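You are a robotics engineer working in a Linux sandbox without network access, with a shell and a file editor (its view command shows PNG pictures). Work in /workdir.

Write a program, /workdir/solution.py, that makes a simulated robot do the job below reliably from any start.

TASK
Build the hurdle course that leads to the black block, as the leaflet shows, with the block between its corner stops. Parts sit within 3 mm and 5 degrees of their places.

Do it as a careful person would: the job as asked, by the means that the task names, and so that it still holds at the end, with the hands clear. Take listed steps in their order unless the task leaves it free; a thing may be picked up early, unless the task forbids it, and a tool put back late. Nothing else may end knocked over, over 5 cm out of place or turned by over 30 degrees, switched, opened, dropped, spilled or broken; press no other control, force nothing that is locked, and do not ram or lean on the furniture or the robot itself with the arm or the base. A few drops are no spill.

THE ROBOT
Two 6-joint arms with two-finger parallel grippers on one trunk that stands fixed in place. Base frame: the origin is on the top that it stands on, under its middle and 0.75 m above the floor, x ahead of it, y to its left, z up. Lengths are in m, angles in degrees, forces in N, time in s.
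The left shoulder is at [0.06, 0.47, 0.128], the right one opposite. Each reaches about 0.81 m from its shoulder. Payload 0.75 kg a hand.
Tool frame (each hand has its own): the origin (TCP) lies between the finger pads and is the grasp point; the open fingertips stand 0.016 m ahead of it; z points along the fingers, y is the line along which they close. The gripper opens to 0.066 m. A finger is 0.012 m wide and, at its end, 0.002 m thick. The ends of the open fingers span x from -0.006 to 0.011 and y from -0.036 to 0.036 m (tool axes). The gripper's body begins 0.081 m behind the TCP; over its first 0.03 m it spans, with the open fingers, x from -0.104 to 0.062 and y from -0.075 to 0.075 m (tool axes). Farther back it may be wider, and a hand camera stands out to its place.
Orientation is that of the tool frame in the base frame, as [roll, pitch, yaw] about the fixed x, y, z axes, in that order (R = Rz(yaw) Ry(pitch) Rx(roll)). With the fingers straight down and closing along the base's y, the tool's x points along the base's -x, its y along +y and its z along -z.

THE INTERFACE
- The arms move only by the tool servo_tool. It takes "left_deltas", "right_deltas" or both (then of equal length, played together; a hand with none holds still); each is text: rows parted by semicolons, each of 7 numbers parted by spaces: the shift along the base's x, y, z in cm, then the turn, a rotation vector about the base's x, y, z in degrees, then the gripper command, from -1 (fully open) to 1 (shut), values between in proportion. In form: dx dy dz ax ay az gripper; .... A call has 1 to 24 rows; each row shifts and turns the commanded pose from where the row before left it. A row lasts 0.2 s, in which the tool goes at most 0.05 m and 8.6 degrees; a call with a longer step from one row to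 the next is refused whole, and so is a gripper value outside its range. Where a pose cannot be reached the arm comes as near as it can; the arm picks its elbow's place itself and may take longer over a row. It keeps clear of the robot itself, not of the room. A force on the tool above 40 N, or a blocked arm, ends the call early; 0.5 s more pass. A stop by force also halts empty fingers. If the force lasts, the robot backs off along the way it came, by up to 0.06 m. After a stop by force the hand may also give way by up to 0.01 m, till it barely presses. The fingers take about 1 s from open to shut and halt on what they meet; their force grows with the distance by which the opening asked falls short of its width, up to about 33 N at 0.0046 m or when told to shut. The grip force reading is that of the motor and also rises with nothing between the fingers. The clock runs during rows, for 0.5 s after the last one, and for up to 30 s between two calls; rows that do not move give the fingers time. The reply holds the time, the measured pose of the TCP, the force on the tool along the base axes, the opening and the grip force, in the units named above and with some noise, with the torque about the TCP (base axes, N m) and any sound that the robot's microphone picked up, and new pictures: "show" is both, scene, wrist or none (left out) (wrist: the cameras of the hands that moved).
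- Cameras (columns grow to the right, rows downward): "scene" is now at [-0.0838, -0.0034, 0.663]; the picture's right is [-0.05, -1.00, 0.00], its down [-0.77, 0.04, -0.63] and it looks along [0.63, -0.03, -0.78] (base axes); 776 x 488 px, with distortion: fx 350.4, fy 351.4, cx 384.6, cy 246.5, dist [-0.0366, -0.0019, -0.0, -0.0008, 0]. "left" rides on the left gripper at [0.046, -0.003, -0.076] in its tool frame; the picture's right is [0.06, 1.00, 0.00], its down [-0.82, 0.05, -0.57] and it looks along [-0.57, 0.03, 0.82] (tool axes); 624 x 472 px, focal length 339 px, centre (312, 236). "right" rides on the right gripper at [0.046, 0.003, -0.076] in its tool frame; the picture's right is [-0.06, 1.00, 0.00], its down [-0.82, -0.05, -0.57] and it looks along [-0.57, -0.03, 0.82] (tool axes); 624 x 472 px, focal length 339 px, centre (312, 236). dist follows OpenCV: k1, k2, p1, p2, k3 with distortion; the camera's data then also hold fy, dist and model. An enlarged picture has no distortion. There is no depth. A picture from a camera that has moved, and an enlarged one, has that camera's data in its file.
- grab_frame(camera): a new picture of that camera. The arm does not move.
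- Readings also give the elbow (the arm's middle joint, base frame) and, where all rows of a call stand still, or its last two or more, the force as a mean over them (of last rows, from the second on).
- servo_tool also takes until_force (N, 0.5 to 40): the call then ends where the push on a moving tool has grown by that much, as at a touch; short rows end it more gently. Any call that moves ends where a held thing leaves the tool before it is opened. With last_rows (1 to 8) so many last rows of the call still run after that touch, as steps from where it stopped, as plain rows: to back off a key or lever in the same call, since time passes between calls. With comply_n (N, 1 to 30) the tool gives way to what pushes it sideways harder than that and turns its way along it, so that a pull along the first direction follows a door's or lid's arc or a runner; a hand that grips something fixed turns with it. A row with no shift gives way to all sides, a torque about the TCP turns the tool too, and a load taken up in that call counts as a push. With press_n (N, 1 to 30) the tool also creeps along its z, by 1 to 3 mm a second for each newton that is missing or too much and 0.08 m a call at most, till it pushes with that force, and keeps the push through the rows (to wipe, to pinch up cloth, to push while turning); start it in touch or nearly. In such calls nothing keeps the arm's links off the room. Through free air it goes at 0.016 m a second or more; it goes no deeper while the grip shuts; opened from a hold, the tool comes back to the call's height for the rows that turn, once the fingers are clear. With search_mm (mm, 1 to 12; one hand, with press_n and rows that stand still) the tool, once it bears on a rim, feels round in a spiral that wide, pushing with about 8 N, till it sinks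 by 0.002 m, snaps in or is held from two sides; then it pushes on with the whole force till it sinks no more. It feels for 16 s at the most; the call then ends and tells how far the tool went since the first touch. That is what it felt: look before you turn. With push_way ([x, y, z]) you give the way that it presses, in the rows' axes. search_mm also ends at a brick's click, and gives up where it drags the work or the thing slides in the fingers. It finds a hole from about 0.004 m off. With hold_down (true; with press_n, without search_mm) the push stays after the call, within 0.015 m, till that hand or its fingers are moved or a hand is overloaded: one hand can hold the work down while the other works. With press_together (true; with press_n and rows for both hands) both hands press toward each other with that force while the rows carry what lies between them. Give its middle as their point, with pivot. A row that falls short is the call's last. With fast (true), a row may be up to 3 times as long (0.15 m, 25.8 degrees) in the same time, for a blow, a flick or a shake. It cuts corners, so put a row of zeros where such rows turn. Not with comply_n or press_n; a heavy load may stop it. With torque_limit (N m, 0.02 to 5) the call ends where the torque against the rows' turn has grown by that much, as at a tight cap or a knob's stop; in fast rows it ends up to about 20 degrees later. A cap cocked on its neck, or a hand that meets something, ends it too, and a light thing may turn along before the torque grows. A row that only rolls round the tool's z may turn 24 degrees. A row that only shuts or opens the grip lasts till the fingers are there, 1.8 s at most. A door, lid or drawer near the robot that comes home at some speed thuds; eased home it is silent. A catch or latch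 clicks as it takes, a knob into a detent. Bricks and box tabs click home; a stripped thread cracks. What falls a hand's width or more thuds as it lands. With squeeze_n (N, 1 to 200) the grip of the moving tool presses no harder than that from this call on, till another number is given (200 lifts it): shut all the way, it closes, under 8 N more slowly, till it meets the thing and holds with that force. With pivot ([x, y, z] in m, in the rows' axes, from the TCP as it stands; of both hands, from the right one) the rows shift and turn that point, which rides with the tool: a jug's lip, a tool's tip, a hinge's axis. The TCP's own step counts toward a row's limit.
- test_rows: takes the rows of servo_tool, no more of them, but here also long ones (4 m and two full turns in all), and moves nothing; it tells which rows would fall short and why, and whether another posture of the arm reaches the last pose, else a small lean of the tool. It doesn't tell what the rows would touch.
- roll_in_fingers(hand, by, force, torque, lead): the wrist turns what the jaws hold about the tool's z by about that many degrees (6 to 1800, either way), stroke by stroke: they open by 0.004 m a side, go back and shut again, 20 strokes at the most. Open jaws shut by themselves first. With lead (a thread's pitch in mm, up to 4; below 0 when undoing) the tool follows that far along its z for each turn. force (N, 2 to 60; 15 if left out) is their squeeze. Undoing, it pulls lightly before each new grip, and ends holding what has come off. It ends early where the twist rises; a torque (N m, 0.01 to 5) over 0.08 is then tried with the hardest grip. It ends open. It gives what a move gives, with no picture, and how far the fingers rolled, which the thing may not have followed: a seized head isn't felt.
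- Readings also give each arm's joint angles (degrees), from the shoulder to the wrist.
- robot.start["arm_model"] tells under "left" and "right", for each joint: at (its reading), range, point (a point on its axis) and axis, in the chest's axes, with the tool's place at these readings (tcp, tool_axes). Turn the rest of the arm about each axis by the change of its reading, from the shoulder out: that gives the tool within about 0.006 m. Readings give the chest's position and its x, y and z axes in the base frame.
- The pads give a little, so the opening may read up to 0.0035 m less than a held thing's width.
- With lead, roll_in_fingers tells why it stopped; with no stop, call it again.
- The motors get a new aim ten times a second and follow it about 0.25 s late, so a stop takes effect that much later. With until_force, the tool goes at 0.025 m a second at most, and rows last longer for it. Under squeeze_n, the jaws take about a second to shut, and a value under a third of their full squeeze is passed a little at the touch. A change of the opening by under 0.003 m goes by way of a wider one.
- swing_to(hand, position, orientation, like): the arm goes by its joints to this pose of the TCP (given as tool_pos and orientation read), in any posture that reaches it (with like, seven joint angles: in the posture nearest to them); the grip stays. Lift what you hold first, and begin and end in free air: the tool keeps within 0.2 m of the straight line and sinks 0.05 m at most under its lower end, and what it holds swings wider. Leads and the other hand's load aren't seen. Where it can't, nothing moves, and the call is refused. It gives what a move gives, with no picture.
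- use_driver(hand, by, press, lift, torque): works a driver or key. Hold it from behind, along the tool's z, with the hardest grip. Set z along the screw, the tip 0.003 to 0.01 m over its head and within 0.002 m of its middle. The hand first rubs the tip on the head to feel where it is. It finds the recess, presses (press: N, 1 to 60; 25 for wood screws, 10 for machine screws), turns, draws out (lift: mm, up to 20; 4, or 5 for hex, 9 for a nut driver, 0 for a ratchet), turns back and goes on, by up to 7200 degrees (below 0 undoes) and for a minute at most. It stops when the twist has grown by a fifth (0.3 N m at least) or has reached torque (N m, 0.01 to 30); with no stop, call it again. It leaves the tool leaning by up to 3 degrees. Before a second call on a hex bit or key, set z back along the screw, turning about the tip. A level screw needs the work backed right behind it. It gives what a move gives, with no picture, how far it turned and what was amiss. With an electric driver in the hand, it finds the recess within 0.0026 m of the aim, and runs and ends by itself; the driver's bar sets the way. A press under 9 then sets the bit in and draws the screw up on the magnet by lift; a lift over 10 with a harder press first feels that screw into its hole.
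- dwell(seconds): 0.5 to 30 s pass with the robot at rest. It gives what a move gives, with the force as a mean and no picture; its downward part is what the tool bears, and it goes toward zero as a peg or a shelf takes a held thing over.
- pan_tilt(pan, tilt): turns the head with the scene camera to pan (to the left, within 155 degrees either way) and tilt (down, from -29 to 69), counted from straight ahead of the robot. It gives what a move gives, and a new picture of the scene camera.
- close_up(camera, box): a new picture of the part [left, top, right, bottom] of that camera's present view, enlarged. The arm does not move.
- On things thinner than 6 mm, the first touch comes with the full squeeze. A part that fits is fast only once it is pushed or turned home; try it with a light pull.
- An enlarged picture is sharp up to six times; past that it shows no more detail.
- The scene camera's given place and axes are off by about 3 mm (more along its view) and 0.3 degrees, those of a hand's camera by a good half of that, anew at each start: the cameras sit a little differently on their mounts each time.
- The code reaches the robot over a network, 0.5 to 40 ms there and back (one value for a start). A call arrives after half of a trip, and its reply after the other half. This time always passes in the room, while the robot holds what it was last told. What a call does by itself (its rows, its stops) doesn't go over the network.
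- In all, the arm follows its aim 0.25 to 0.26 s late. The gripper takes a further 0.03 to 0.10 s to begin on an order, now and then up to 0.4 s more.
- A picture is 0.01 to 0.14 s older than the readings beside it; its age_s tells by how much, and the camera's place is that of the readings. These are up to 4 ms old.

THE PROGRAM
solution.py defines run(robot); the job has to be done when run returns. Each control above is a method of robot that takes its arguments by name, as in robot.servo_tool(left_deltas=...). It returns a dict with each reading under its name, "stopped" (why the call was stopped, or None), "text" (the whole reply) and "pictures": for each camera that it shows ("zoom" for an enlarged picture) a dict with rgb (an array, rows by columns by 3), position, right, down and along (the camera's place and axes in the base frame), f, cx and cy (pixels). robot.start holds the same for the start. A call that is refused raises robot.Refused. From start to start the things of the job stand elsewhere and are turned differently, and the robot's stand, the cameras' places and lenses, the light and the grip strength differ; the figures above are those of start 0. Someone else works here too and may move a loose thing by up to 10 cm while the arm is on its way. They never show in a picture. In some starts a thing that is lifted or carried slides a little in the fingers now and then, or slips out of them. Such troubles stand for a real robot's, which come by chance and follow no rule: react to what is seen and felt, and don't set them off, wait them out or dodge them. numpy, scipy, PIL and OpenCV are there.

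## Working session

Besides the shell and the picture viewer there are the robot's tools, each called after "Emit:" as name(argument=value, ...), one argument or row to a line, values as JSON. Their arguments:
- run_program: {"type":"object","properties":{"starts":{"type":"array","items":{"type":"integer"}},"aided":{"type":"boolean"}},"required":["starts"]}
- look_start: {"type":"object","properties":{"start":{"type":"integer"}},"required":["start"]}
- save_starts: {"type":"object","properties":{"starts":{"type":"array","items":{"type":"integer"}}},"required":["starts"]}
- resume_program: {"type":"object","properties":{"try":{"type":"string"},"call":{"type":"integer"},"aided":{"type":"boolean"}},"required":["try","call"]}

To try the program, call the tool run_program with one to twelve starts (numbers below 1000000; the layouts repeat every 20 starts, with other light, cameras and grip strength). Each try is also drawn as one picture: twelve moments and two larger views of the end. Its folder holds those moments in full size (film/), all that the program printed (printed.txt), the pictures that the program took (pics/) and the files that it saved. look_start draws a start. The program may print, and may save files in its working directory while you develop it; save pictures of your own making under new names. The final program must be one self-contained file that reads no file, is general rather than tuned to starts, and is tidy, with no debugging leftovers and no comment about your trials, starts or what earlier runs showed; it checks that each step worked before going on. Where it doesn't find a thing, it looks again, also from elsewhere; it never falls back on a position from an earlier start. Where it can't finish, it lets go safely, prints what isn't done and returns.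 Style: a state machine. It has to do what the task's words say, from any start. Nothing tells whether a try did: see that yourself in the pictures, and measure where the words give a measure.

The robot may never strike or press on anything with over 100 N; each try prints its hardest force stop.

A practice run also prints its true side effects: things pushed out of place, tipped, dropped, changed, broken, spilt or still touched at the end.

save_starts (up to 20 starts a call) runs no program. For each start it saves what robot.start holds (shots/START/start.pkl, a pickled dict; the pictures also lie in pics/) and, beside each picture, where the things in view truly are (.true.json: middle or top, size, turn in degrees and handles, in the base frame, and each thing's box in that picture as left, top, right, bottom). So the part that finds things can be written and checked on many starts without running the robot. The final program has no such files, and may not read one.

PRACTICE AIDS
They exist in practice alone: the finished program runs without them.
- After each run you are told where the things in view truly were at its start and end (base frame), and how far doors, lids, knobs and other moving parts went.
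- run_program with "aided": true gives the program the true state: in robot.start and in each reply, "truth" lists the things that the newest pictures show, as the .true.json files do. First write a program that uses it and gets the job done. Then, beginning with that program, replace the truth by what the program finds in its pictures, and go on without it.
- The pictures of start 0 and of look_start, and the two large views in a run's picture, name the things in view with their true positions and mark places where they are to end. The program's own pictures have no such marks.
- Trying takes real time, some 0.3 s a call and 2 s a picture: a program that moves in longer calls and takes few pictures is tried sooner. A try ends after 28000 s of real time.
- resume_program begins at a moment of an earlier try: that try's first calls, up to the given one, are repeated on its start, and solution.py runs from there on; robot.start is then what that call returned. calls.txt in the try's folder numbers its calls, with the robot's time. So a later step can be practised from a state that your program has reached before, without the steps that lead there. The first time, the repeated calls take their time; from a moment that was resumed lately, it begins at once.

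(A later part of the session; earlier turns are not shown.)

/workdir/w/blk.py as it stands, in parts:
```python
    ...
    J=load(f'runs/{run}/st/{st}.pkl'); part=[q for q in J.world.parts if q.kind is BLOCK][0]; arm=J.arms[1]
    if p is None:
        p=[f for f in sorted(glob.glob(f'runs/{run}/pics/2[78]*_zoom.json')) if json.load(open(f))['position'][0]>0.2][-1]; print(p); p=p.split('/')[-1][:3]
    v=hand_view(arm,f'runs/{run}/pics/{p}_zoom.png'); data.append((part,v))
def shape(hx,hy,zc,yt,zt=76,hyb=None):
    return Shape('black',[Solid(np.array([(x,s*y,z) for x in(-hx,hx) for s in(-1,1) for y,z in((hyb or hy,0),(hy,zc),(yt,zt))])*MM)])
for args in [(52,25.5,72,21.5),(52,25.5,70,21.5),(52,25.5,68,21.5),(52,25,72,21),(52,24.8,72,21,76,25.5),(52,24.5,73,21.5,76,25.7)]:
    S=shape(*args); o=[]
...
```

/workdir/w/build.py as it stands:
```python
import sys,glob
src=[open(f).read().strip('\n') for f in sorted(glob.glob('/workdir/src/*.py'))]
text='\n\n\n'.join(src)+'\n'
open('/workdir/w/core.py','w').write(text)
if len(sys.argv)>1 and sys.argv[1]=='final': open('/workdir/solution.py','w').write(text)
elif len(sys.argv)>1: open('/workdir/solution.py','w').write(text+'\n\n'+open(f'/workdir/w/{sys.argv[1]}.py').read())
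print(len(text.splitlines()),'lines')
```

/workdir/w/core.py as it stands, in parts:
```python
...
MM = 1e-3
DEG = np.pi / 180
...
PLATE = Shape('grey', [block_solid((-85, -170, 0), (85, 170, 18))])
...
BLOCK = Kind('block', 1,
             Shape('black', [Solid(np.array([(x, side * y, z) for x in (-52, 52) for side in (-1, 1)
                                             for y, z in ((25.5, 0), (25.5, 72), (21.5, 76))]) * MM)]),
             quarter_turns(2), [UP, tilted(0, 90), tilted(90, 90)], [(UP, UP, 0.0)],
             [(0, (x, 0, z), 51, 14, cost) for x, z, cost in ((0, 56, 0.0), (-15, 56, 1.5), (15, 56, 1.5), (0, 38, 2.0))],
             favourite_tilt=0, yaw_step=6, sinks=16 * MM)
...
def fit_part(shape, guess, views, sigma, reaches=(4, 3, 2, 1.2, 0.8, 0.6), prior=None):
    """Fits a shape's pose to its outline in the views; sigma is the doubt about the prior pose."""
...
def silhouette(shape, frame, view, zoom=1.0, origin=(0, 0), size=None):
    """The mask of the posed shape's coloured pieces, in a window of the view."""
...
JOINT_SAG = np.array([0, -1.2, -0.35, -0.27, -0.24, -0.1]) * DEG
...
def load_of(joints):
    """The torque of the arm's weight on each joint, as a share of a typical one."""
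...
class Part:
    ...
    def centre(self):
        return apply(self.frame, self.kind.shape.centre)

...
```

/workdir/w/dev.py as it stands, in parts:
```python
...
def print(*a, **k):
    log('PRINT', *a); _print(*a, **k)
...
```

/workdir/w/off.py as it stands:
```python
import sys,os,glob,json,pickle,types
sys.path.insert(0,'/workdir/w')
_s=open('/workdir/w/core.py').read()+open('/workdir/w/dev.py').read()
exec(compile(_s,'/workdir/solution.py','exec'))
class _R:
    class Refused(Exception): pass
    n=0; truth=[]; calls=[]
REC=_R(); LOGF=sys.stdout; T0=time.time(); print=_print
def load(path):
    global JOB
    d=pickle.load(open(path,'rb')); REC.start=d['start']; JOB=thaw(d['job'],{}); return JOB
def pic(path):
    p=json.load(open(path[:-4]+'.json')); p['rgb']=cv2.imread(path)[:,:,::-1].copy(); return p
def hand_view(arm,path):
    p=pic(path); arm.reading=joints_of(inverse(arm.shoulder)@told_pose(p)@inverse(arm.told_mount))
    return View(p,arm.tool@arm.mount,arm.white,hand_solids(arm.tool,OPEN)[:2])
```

View /workdir/w/a.png

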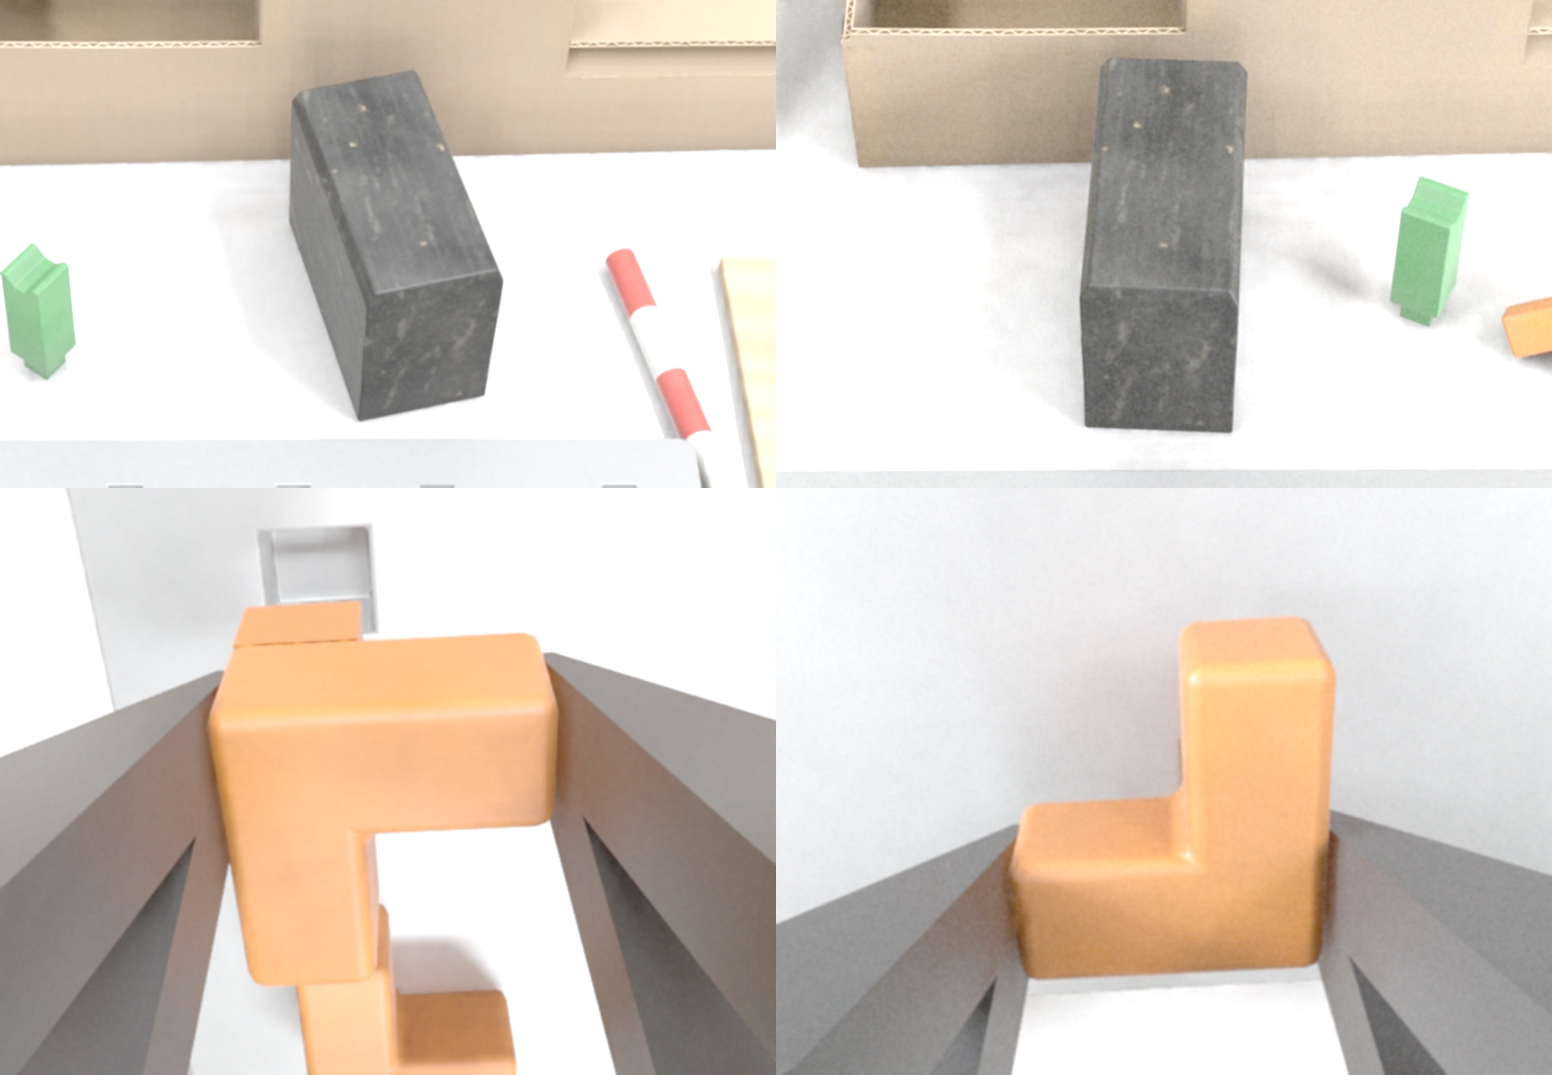

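```bash
cd /workdir; python - <<'E'
s=open('w/blk.py').read()
a=s.index("    if p is None"); b=s.index("    v=hand_view")
s=s[:a]+"    p=[f for f in sorted(glob.glob(f'runs/{run}/pics/*_zoom.json')) if np.linalg.norm(np.array(json.load(open(f))['position'][:2])-part.centre[:2])<0.09 and json.load(open(f))['position'][2]>0.17 and cv2.imread(f[:-5]+'.png')[100:300,250:370].mean()<70][0]; print(p); p=p.split('/')[-1][:3]\n"+s[b:]
open('w/blk.py','w').write(s)
E
python w/blk.py
```

```text
runs/009_start4/pics/343_zoom.json
runs/009_start1/pics/317_zoom.json
(52, 25.5, 72, 21.5) ['z -3.9 m [0.94 0.61]', 'z -4.7 m [0.91 0.68]']
(52, 25.5, 70, 21.5) ['z -1.9 m [0.95 0.79]', 'z -2.7 m [0.91 0.82]']
(52, 25.5, 68, 21.5) ['z 0.1 m [0.92 0.86]', 'z -0.8 m [0.87 0.86]']
(52, 25, 72, 21) ['z -1.4 m [0.95 0.99]', 'z -1.6 m [0.83 0.83]']
(52, 24.8, 72, 21, 76, 25.5) ['z -0.4 m [0.95 0.86]', 'z -0.5 m [0.89 0.83]']
(52, 24.5, 73, 21.5, 76, 25.7) ['z 0.1 m [0.94 0.84]', 'z -7.1 m [0.84 0.5 ]']
```

View /workdir/w/a.png

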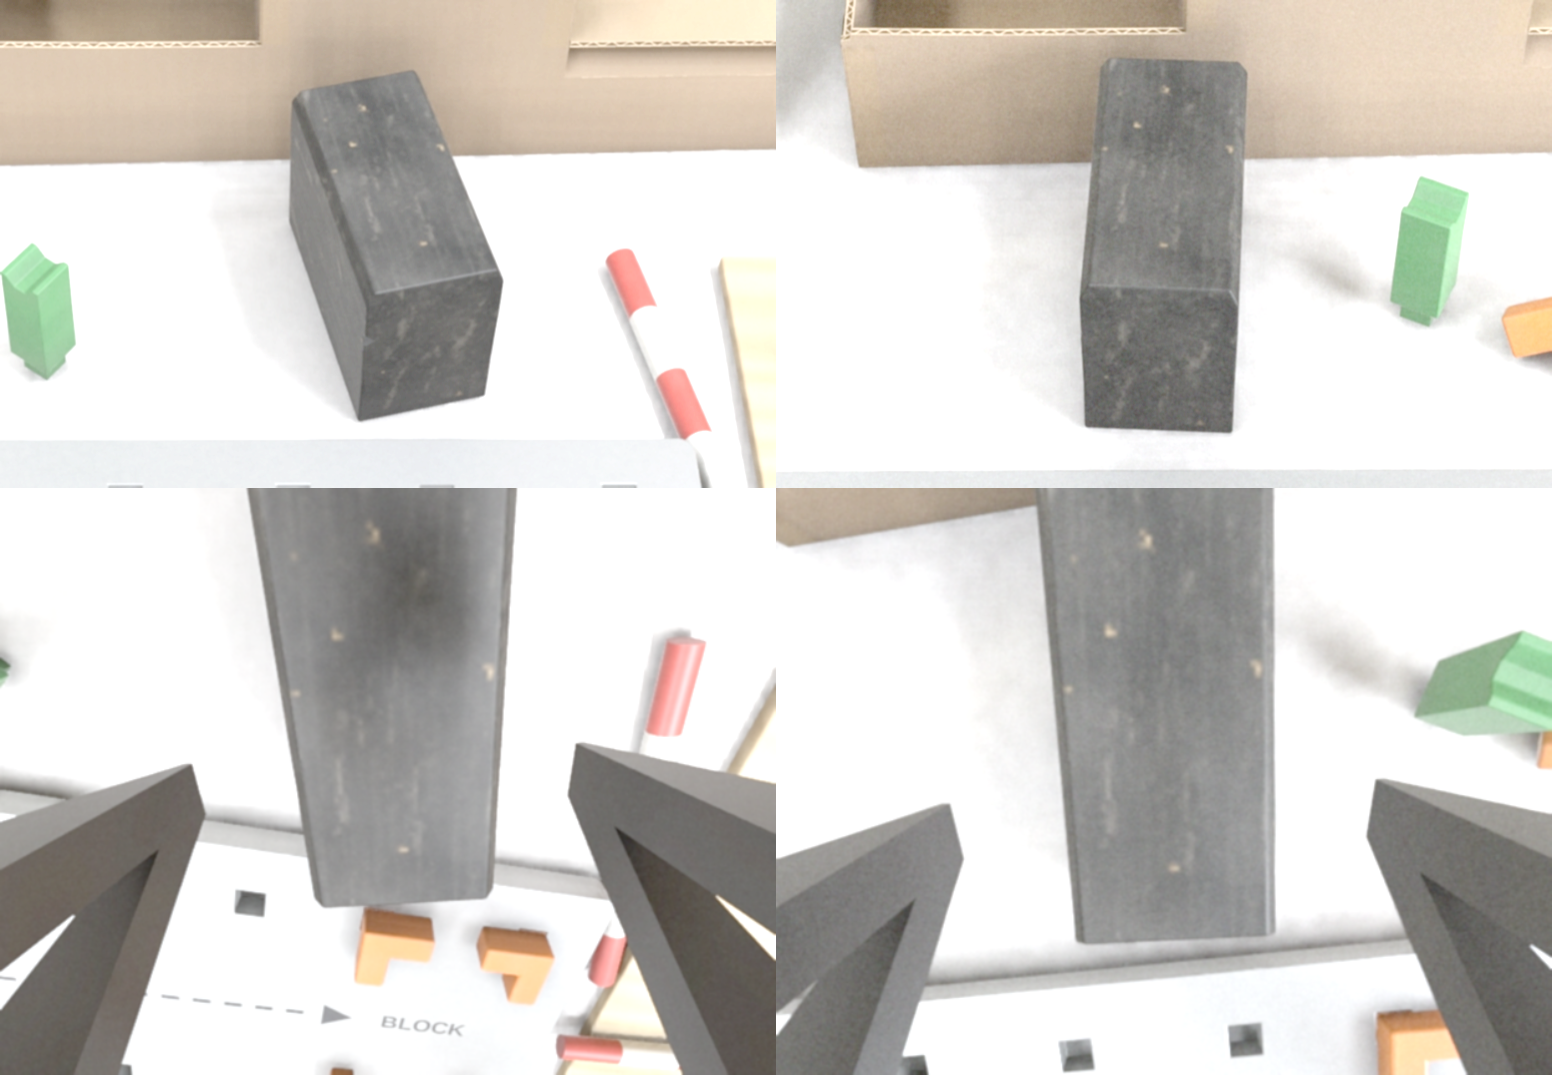

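```bash
cd /workdir; python - <<'E'
s=open('w/blk.py').read()
a=s.index("for args in")
s=s[:a]+'''
res=[]
for args in itertools.product((51.5,52),(25,25.3,25.5),(69,70,71,72),(21.5,22.2,23)):
    S=shape(*args); m=0; zs=[]
    for part,v in data:
        f=fit_part(S,part.frame,[v,part.view],np.r_[.005,.005,.2,.01,.01,.005]); m+=sum(f.matches); zs.append(f.frame[2,3]/MM)
    res.append((m-0.1*abs(np.mean(zs)+0.7),args,np.round(zs,1)))
for r in sorted(res,key=lambda r:-r[0])[:10]: print(r)
for part,v in data:
    for w in (v,part.view):
        m=cv2.erode(silhouette(BLOCK.shape,part.frame,w),np.ones((25,25),'u1'))>0
        hsv=cv2.cvtColor(w.rgb,cv2.COLOR_RGB2HSV)
        pm=silhouette(PLATE,J.world.plate,w)>0
        print('block v',np.percentile(hsv[m][:,2],[5,50,95,99]),'sv',np.percentile(hsv[m][:,2]*hsv[m][:,1],[50,95]),'plate',np.percentile(hsv[pm&~m][:,2],[5,25,50,75]))
'''
open('w/blk.py','w').write(s)
E
python w/blk.py
```

```text
runs/009_start4/pics/343_zoom.json
runs/009_start1/pics/317_zoom.json
(np.float64(3.736787551859961), (51.5, 25.3, 70, 23), array([-1. , -1.5]))
(np.float64(3.7207076821358975), (51.5, 25.3, 70, 22.2), array([-0.9, -1.5]))
(np.float64(3.716899168195019), (51.5, 25.3, 70, 21.5), array([-0.9, -1.5]))
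(np.float64(3.6714622672699684), (51.5, 25.3, 69, 23), array([ 0.1, -0.5]))
(np.float64(3.6674573534022583), (51.5, 25, 71, 23), array([-0.4, -0.7]))
(np.float64(3.6609806472433677), (51.5, 25, 71, 22.2), array([-0.4, -0.7]))
(np.float64(3.658085392968653), (51.5, 25, 71, 21.5), array([-0.4, -0.7]))
(np.float64(3.6496305277490766), (51.5, 25.3, 69, 21.5), array([ 0.1, -0.5]))
(np.float64(3.6415323226584446), (51.5, 25.5, 69, 23), array([-1. , -1.8]))
(np.float64(3.6369222792989957), (51.5, 25.3, 69, 22.2), array([ 0.1, -0.5]))
block v [0.13 0.24 0.31 0.33] sv [0.   0.01] plate [0.11 0.15 0.71 0.79]
block v [0.1  0.16 0.2  0.23] sv [0.01 0.02] plate [0.54 0.55 0.55 0.56]
block v [0.19 0.23 0.28 0.33] sv [0.01 0.01] plate [0.11 0.16 0.67 0.79]
block v [0.1  0.15 0.19 0.21] sv [0.01 0.02] plate [0.47 0.5  0.52 0.53]
```

```bash
cd /workdir; cat > solution.py <<'E'
import numpy as np, pickle
def run(robot):
    D={}
    def rec(tag, r):
        D.setdefault(tag,[]).append(np.r_[np.array(r['right_tool_pos'])*1000, r['right_orientation'], np.delete(r['right_joint angles'],2), r['t']])
    z='0 0 0 0 0 0 -1'
    def series(tag, rows, n, after=None):
        robot.swing_to(hand='right', position=[0.3,-0.1,0.30], orientation=[180,0,-120])
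        robot.servo_tool(right_deltas='0 0 -1 0 0 0 -1;0 0 -1 0 0 0 -1')
        for i in range(n):
            rec(tag, robot.servo_tool(right_deltas=rows))
            if after: rec(tag+'_z', robot.servo_tool(right_deltas=after))
    d=lambda v:'0 0 %g 0 0 0 -1'%v
    series('single', d(-0.2), 16, z)
    series('single2', d(-0.2), 16)
    series('pad2', ';'.join([d(-0.2),z,z]), 16)
    series('fine', ';'.join([d(-0.05)]*4), 16)
    series('big', d(-0.6), 16)
    series('roll', '0 0 0 0 0 1 -1', 16)
    series('tiny', d(-0.001), 16)
    pickle.dump(D,open('d.pkl','wb'))
E
```

```text
(no output)
```

Emit:
run_program(
  starts=[4],
  aided=true,
)

```text
start 4: the program ran to its end; ended at 125 s after 142 calls; force stops 0; side effects: none; picture: runs/011_start4/film.png
truly, at the start (base frame, m): corner stop middle [0.418, -0.243, 0.023], turned -90.0 degrees; corner stop middle [0.418, -0.306, 0.023], turned -90.0 degrees; corner stop middle [0.418, -0.37, 0.023], turned -90.0 degrees; corner stop middle [0.418, -0.433, 0.023], turned -90.0 degrees; block middle [0.441, -0.062, 0.038], turned -76.0 degrees; hurdle post middle [0.413, 0.449, 0.067], turned -90.0 degrees; hurdle post middle [0.343, 0.449, 0.067], turned -90.0 degrees; striped bar middle [0.284, -0.453, 0.014], turned -164.0 degrees; hurdle post middle [0.413, 0.364, 0.053], turned -90.0 degrees; hurdle post middle [0.343, 0.364, 0.053], turned -90.0 degrees; striped bar middle [0.387, -0.172, 0.006], turned -78.0 degrees; hurdle post middle [0.412, 0.069, 0.03], turned 53.0 degrees; hurdle post middle [0.287, 0.395, 0.038], turned -158.0 degrees; striped bar middle [0.275, -0.255, 0.014], turned -178.0 degrees; start cone middle [0.353, -0.464, 0.031], turned 133.0 degrees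; course plate middle [0.28, 0.0, 0.009], turned -90.0 degrees
truly, at the end (base frame, m): corner stop middle [0.418, -0.243, 0.023], turned -90.0 degrees; corner stop middle [0.418, -0.306, 0.023], turned -90.0 degrees; corner stop middle [0.418, -0.37, 0.023], turned -90.0 degrees; corner stop middle [0.418, -0.433, 0.023], turned -90.0 degrees; block middle [0.441, -0.062, 0.038], turned -76.0 degrees; hurdle post middle [0.413, 0.449, 0.067], turned -90.0 degrees; hurdle post middle [0.343, 0.449, 0.067], turned -90.0 degrees; striped bar middle [0.284, -0.453, 0.014], turned -164.0 degrees; hurdle post middle [0.413, 0.364, 0.053], turned -90.0 degrees; hurdle post middle [0.343, 0.364, 0.053], turned -90.0 degrees; striped bar middle [0.387, -0.172, 0.006], turned -78.0 degrees; hurdle post middle [0.412, 0.069, 0.03], turned 53.0 degrees; hurdle post middle [0.287, 0.395, 0.038], turned -158.0 degrees; striped bar middle [0.275, -0.255, 0.014], turned -178.0 degrees; start cone middle [0.353, -0.464, 0.031], turned 133.0 degrees; course parts board middle [0.328, 0.364, 0.01], turned -90.0 degrees
```

```bash
cd /workdir; python w/build.py dev; python - <<'E'
import pickle,numpy as np
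np.set_printoptions(precision=1,suppress=True,linewidth=200)
D=pickle.load(open('runs/011_start4/d.pkl','rb'))
for k,v in D.items():
    v=np.array(v); print(k)
    for name,c in (('x',0),('y',1),('z',2),('j3',8),('j5',10),('j6',11)):
        y=v[:,c]; t=np.arange(len(y)); p=np.polyfit(t,y,2 if k!='tiny' else 0); print('  ',name,'%.2f'%np.std(y-np.polyval(p,t)),(y-np.polyval(p,t))*(1 if c<3 else 10))
E
```

```text
1930 lines
single
   x 0.22 [ 0.3 -0.3 -0.1  0.2 -0.1 -0.   0.1 -0.3  0.3  0.  -0.3  0.3  0.2 -0.3  0.1 -0.1]
   y 0.19 [ 0.1 -0.1 -0.1  0.   0.1  0.  -0.  -0.3  0.4 -0.1 -0.4  0.3  0.1 -0.3  0.2 -0. ]
   z 0.46 [ 0.1 -0.2  0.3 -0.3  0.3 -0.4  0.1 -0.4  0.7  0.2 -0.3  0.2 -0.3 -0.9  1.1 -0.3]
   j3 0.12 [-1.3  2.1 -0.4  0.3 -1.  -0.   0.   2.2 -1.5 -1.   0.6 -0.7  0.1  2.1 -1.8  0.4]
   j5 0.07 [ 0.3 -0.8  0.2 -0.   0.8 -0.5  1.2 -1.2 -0.7  0.8  0.3 -0.4 -0.1 -0.8  1.4 -0.5]
   j6 0.02 [-0.1 -0.1 -0.   0.   0.1  0.2  0.2  0.3  0.4 -0.5 -0.4 -0.3 -0.1 -0.   0.1  0.3]
single_z
   x 0.21 [ 0.2 -0.3 -0.1  0.2  0.  -0.1  0.  -0.3  0.4 -0.1 -0.3  0.2  0.3 -0.3  0.   0. ]
   y 0.21 [ 0.1 -0.1 -0.1  0.   0.2  0.  -0.  -0.3  0.5 -0.1 -0.4  0.3  0.2 -0.3  0.1 -0. ]
   z 0.45 [ 0.1 -0.2  0.2 -0.1  0.1 -0.3  0.2 -0.3  0.8 -0.4 -0.2  0.3 -0.2 -0.9  1.  -0.2]
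   j3 0.11 [-1.3  1.8  0.1  0.5 -0.8 -0.  -1.   1.1 -1.5  1.   0.7 -0.5 -0.5  1.7 -1.9  0.6]
   j5 0.06 [ 0.4 -0.5  0.5 -0.6  0.2 -0.   0.6 -0.8 -0.2  0.2  0.6 -0.1  0.1 -0.8  1.3 -0.7]
   j6 0.02 [-0.1 -0.1 -0.   0.   0.1  0.2  0.2  0.3  0.4 -0.5 -0.4 -0.3 -0.1 -0.   0.1  0.3]
single2
   x 0.17 [ 0.2 -0.1  0.  -0.2 -0.   0.2 -0.1 -0.2 -0.  -0.1  0.3  0.3  0.1 -0.3 -0.1  0.1]
   y 0.29 [ 0.4 -0.1 -0.1 -0.2 -0.1 -0.2 -0.2 -0.1  0.1  0.3  0.3  0.3  0.3 -0.7 -0.4  0.3]
   z 0.27 [ 0.2 -0.4  0.2 -0.2  0.2  0.   0.1 -0.5  0.4 -0.3 -0.2  0.   0.2  0.4 -0.3 -0.1]
   j3 0.11 [-1.2  1.8 -1.1  0.1 -0.7  0.5  0.9  2.2 -0.4  0.1 -1.3 -1.8 -1.1  0.6  1.3  0.1]
   j5 0.08 [-0.  -0.6  0.8  0.2  0.6  0.   0.5 -2.1 -0.6 -0.2  0.3  0.7  1.2  0.6 -0.9 -0.4]
   j6 0.00 [ 0.  0.  0.  0.  0.  0. -0. -0. -0. -0. -0. -0. -0. -0. -0. -0.]
pad2
   x 0.20 [ 0.2  0.1 -0.2 -0.2  0.1 -0.1  0.1  0.3  0.3 -0.1 -0.   0.  -0.2 -0.4  0.1  0.2]
   y 0.28 [ 0.2  0.3 -0.3 -0.3 -0.2 -0.1 -0.2  0.4  0.6  0.  -0.1  0.1 -0.4 -0.3 -0.1  0.3]
   z 0.44 [ 0.7  0.3 -0.8 -1.  -0.1  0.4  0.4  0.2 -0.1 -0.  -0.2  0.2  0.1  0.4 -0.  -0.4]
   j3 0.17 [-2.1 -1.8  2.5  3.9  1.2 -0.4 -1.  -1.5 -2.1  0.4 -0.1 -1.6  2.   0.6  0.1 -0.2]
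   j5 0.08 [ 1.   0.4 -0.2 -1.8 -1.3  0.1  0.5  0.9  0.4 -0.2  0.2  0.7 -0.9  0.6  0.  -0.5]
   j6 0.00 [ 0.  0.  0.  0.  0.  0. -0. -0. -0. -0. -0. -0. -0. -0. -0. -0.]
fine
   x 0.15 [-0.3  0.1  0.1  0.2 -0.   0.1 -0.   0.1 -0.1 -0.3 -0.2  0.1  0.1 -0.   0.2 -0.1]
   y 0.24 [-0.3 -0.1  0.   0.3  0.2  0.1  0.1  0.3 -0.1 -0.6 -0.3  0.  -0.   0.1  0.3 -0.1]
   z 0.55 [ 0.6  0.7 -0.7 -0.3 -1.1 -0.8  0.5  0.1  0.7  0.2  0.   0.6 -0.2  0.3 -0.4 -0.3]
   j3 0.12 [ 0.2 -0.7  0.6 -0.9  1.7  1.4 -1.7 -2.6 -0.4  1.9  1.4  0.1 -0.1 -1.1 -0.   0.3]
   j5 0.07 [-0.1  0.7 -0.4  0.4 -0.9 -1.1  0.5  1.2  0.8 -0.7 -0.1 -0.7 -0.2  1.2 -0.4 -0.1]
   j6 0.00 [ 0.  0.  0.  0.  0.  0. -0. -0. -0. -0. -0. -0. -0. -0. -0. -0.]
big
   x 0.22 [ 0.1 -0.1 -0.2  0.2 -0.2  0.1  0.2  0.6 -0.2 -0.3 -0.3  0.2  0.1 -0.  -0.1  0.1]
   y 0.27 [ 0.4 -0.2 -0.5  0.1 -0.2  0.6 -0.1  0.3 -0.1 -0.4 -0.2  0.1  0.2  0.   0.  -0.1]
   z 0.49 [-0.1  0.   0.2 -0.1 -1.   1.3  0.4  0.1 -0.3 -0.8  0.  -0.2  0.5  0.1  0.  -0.1]
   j3 0.15 [-2.3  0.5  1.8  0.6  2.9 -2.2 -0.9 -1.   0.4  2.3 -0.3 -0.4 -2.  -1.   0.5  1.4]
   j5 0.09 [ 1.3 -0.1 -0.7 -0.5 -1.5  0.3  1.   0.4 -0.4 -1.3  0.5  0.1  1.6  0.8 -0.2 -1.3]
   j6 0.00 [ 0.  0.  0.  0.  0.  0. -0. -0. -0. -0. -0. -0. -0. -0. -0. -0.]
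roll
   x 0.19 [-0.1  0.2 -0.4  0.   0.3 -0.2  0.3 -0.1 -0.3  0.2 -0.1 -0.  -0.   0.   0.   0. ]
   y 0.20 [ 0.2  0.  -0.  -0.3 -0.3  0.1  0.5 -0.2  0.3  0.1 -0.2 -0.1 -0.1 -0.  -0.   0.1]
   z 0.48 [ 0.6  0.1 -0.3 -0.6 -0.8  1.  -0.   0.  -0.2 -0.5  0.7  0.5  0.2  0.  -0.2 -0.3]
   j3 0.13 [-1.5 -0.3  0.7  1.7  1.7 -2.4  0.4  0.2  0.9  1.5 -1.9 -1.4 -0.9 -0.5  0.8  1.1]
   j5 0.09 [ 0.4 -0.2  0.3 -0.3 -0.8  1.7 -1.8  0.7 -0.8 -1.2  1.3  0.9  0.5  0.1 -0.3 -0.6]
   j6 0.14 [ 0.7  0.9 -2.9  0.2  2.3 -2.6 -0.5  1.5  0.5  0.5  1.5 -0.6 -1.7 -0.8  0.   0.9]
tiny
   x 0.30 [ 0.4  0.4  0.3  0.2  0.2  0.1  0.1  0.  -0.1 -0.1 -0.2 -0.2 -0.2 -0.5 -0.5 -0.6]
   y 0.23 [ 0.4  0.3  0.3  0.3  0.2  0.2  0.1 -0.  -0.  -0.1 -0.1 -0.2 -0.2 -0.2 -0.3 -0.3]
   z 0.49 [-0.7 -0.7 -0.6 -0.5 -0.5 -0.4 -0.3 -0.1  0.   0.1  0.2  0.3  0.4  0.6  0.7  0.8]
   j3 0.09 [-1.9 -0.9 -0.9 -0.9 -0.9  0.1  0.1  0.1  0.1  0.1  0.1  0.1  1.1  1.1  1.1  1.1]
   j5 0.05 [ 0.4  0.4  0.4  0.4  0.4  0.4  0.4  0.4  0.4 -0.6 -0.6 -0.6 -0.6 -0.6 -0.6 -0.6]
   j6 0.00 [0. 0. 0. 0. 0. 0. 0. 0. 0. 0. 0. 0. 0. 0. 0. 0.]
```

```bash
cd /workdir; cat > w/jd3.py <<'E'
from jd import *
W,H=520,360; im=np.full((H*2,W*3,3),255,'u1'); cols=[(255,0,0),(0,150,0),(0,0,255),(0,160,200)]; k=0
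for run in sys.argv[1:]:
    o=load(run)
    for s,L in o.items():
        for p,e in zip(L,L[1:]):
            if not e['free'] or e['q'][2]<45*DEG or e['q'][4]<45*DEG or len(e['C'])>5 or len(e['C'])<2: continue
            sag=JOINT_SAG*load_of(e['q']); q0=(p['q']+p['J'])/2; q1=(e['q']+e['J'])/2
            x=(e['C'][-1]-q0-sag)/DEG; y=(e['C'][-1]-q1-sag)/DEG
            for j in range(6):
                sc=[1.2,3,2,1.2,2,1.5][j]
                cv2.circle(im,(int(W*(j%3)+W/2+np.clip(x[j]/sc,-1,1)*W/2.05),int(H*(j//3)+H/2-np.clip(y[j]/sc,-.68,.68)*W/2.05)),2,cols[k%4],-1)
        k+=1
for j in range(6):
    sc=[1.2,3,2,1.2,2,1.5][j]; cx,cy=int(W*(j%3)+W/2),int(H*(j//3)+H/2)
    for v in np.arange(-3,3.1,.5):
        d=int(v/sc*W/2.05)
        if abs(d)<W/2: cv2.line(im,(cx+d,cy-H//2+4),(cx+d,cy+H//2-4),(0,0,0) if v==0 else (200,200,200))
        if abs(d)<H/2: cv2.line(im,(cx-W//2+4,cy+d),(cx+W//2-4,cy+d),(0,0,0) if v==0 else (200,200,200))
    cv2.putText(im,'j%d'%(j+1),(cx-W//2+9,cy-H//2+25),0,.7,(0,0,0),2)
cv2.imwrite('w/a.png',im)
E
python w/jd3.py runs/009_start4 runs/009_start1
```

```text
(no output)
```

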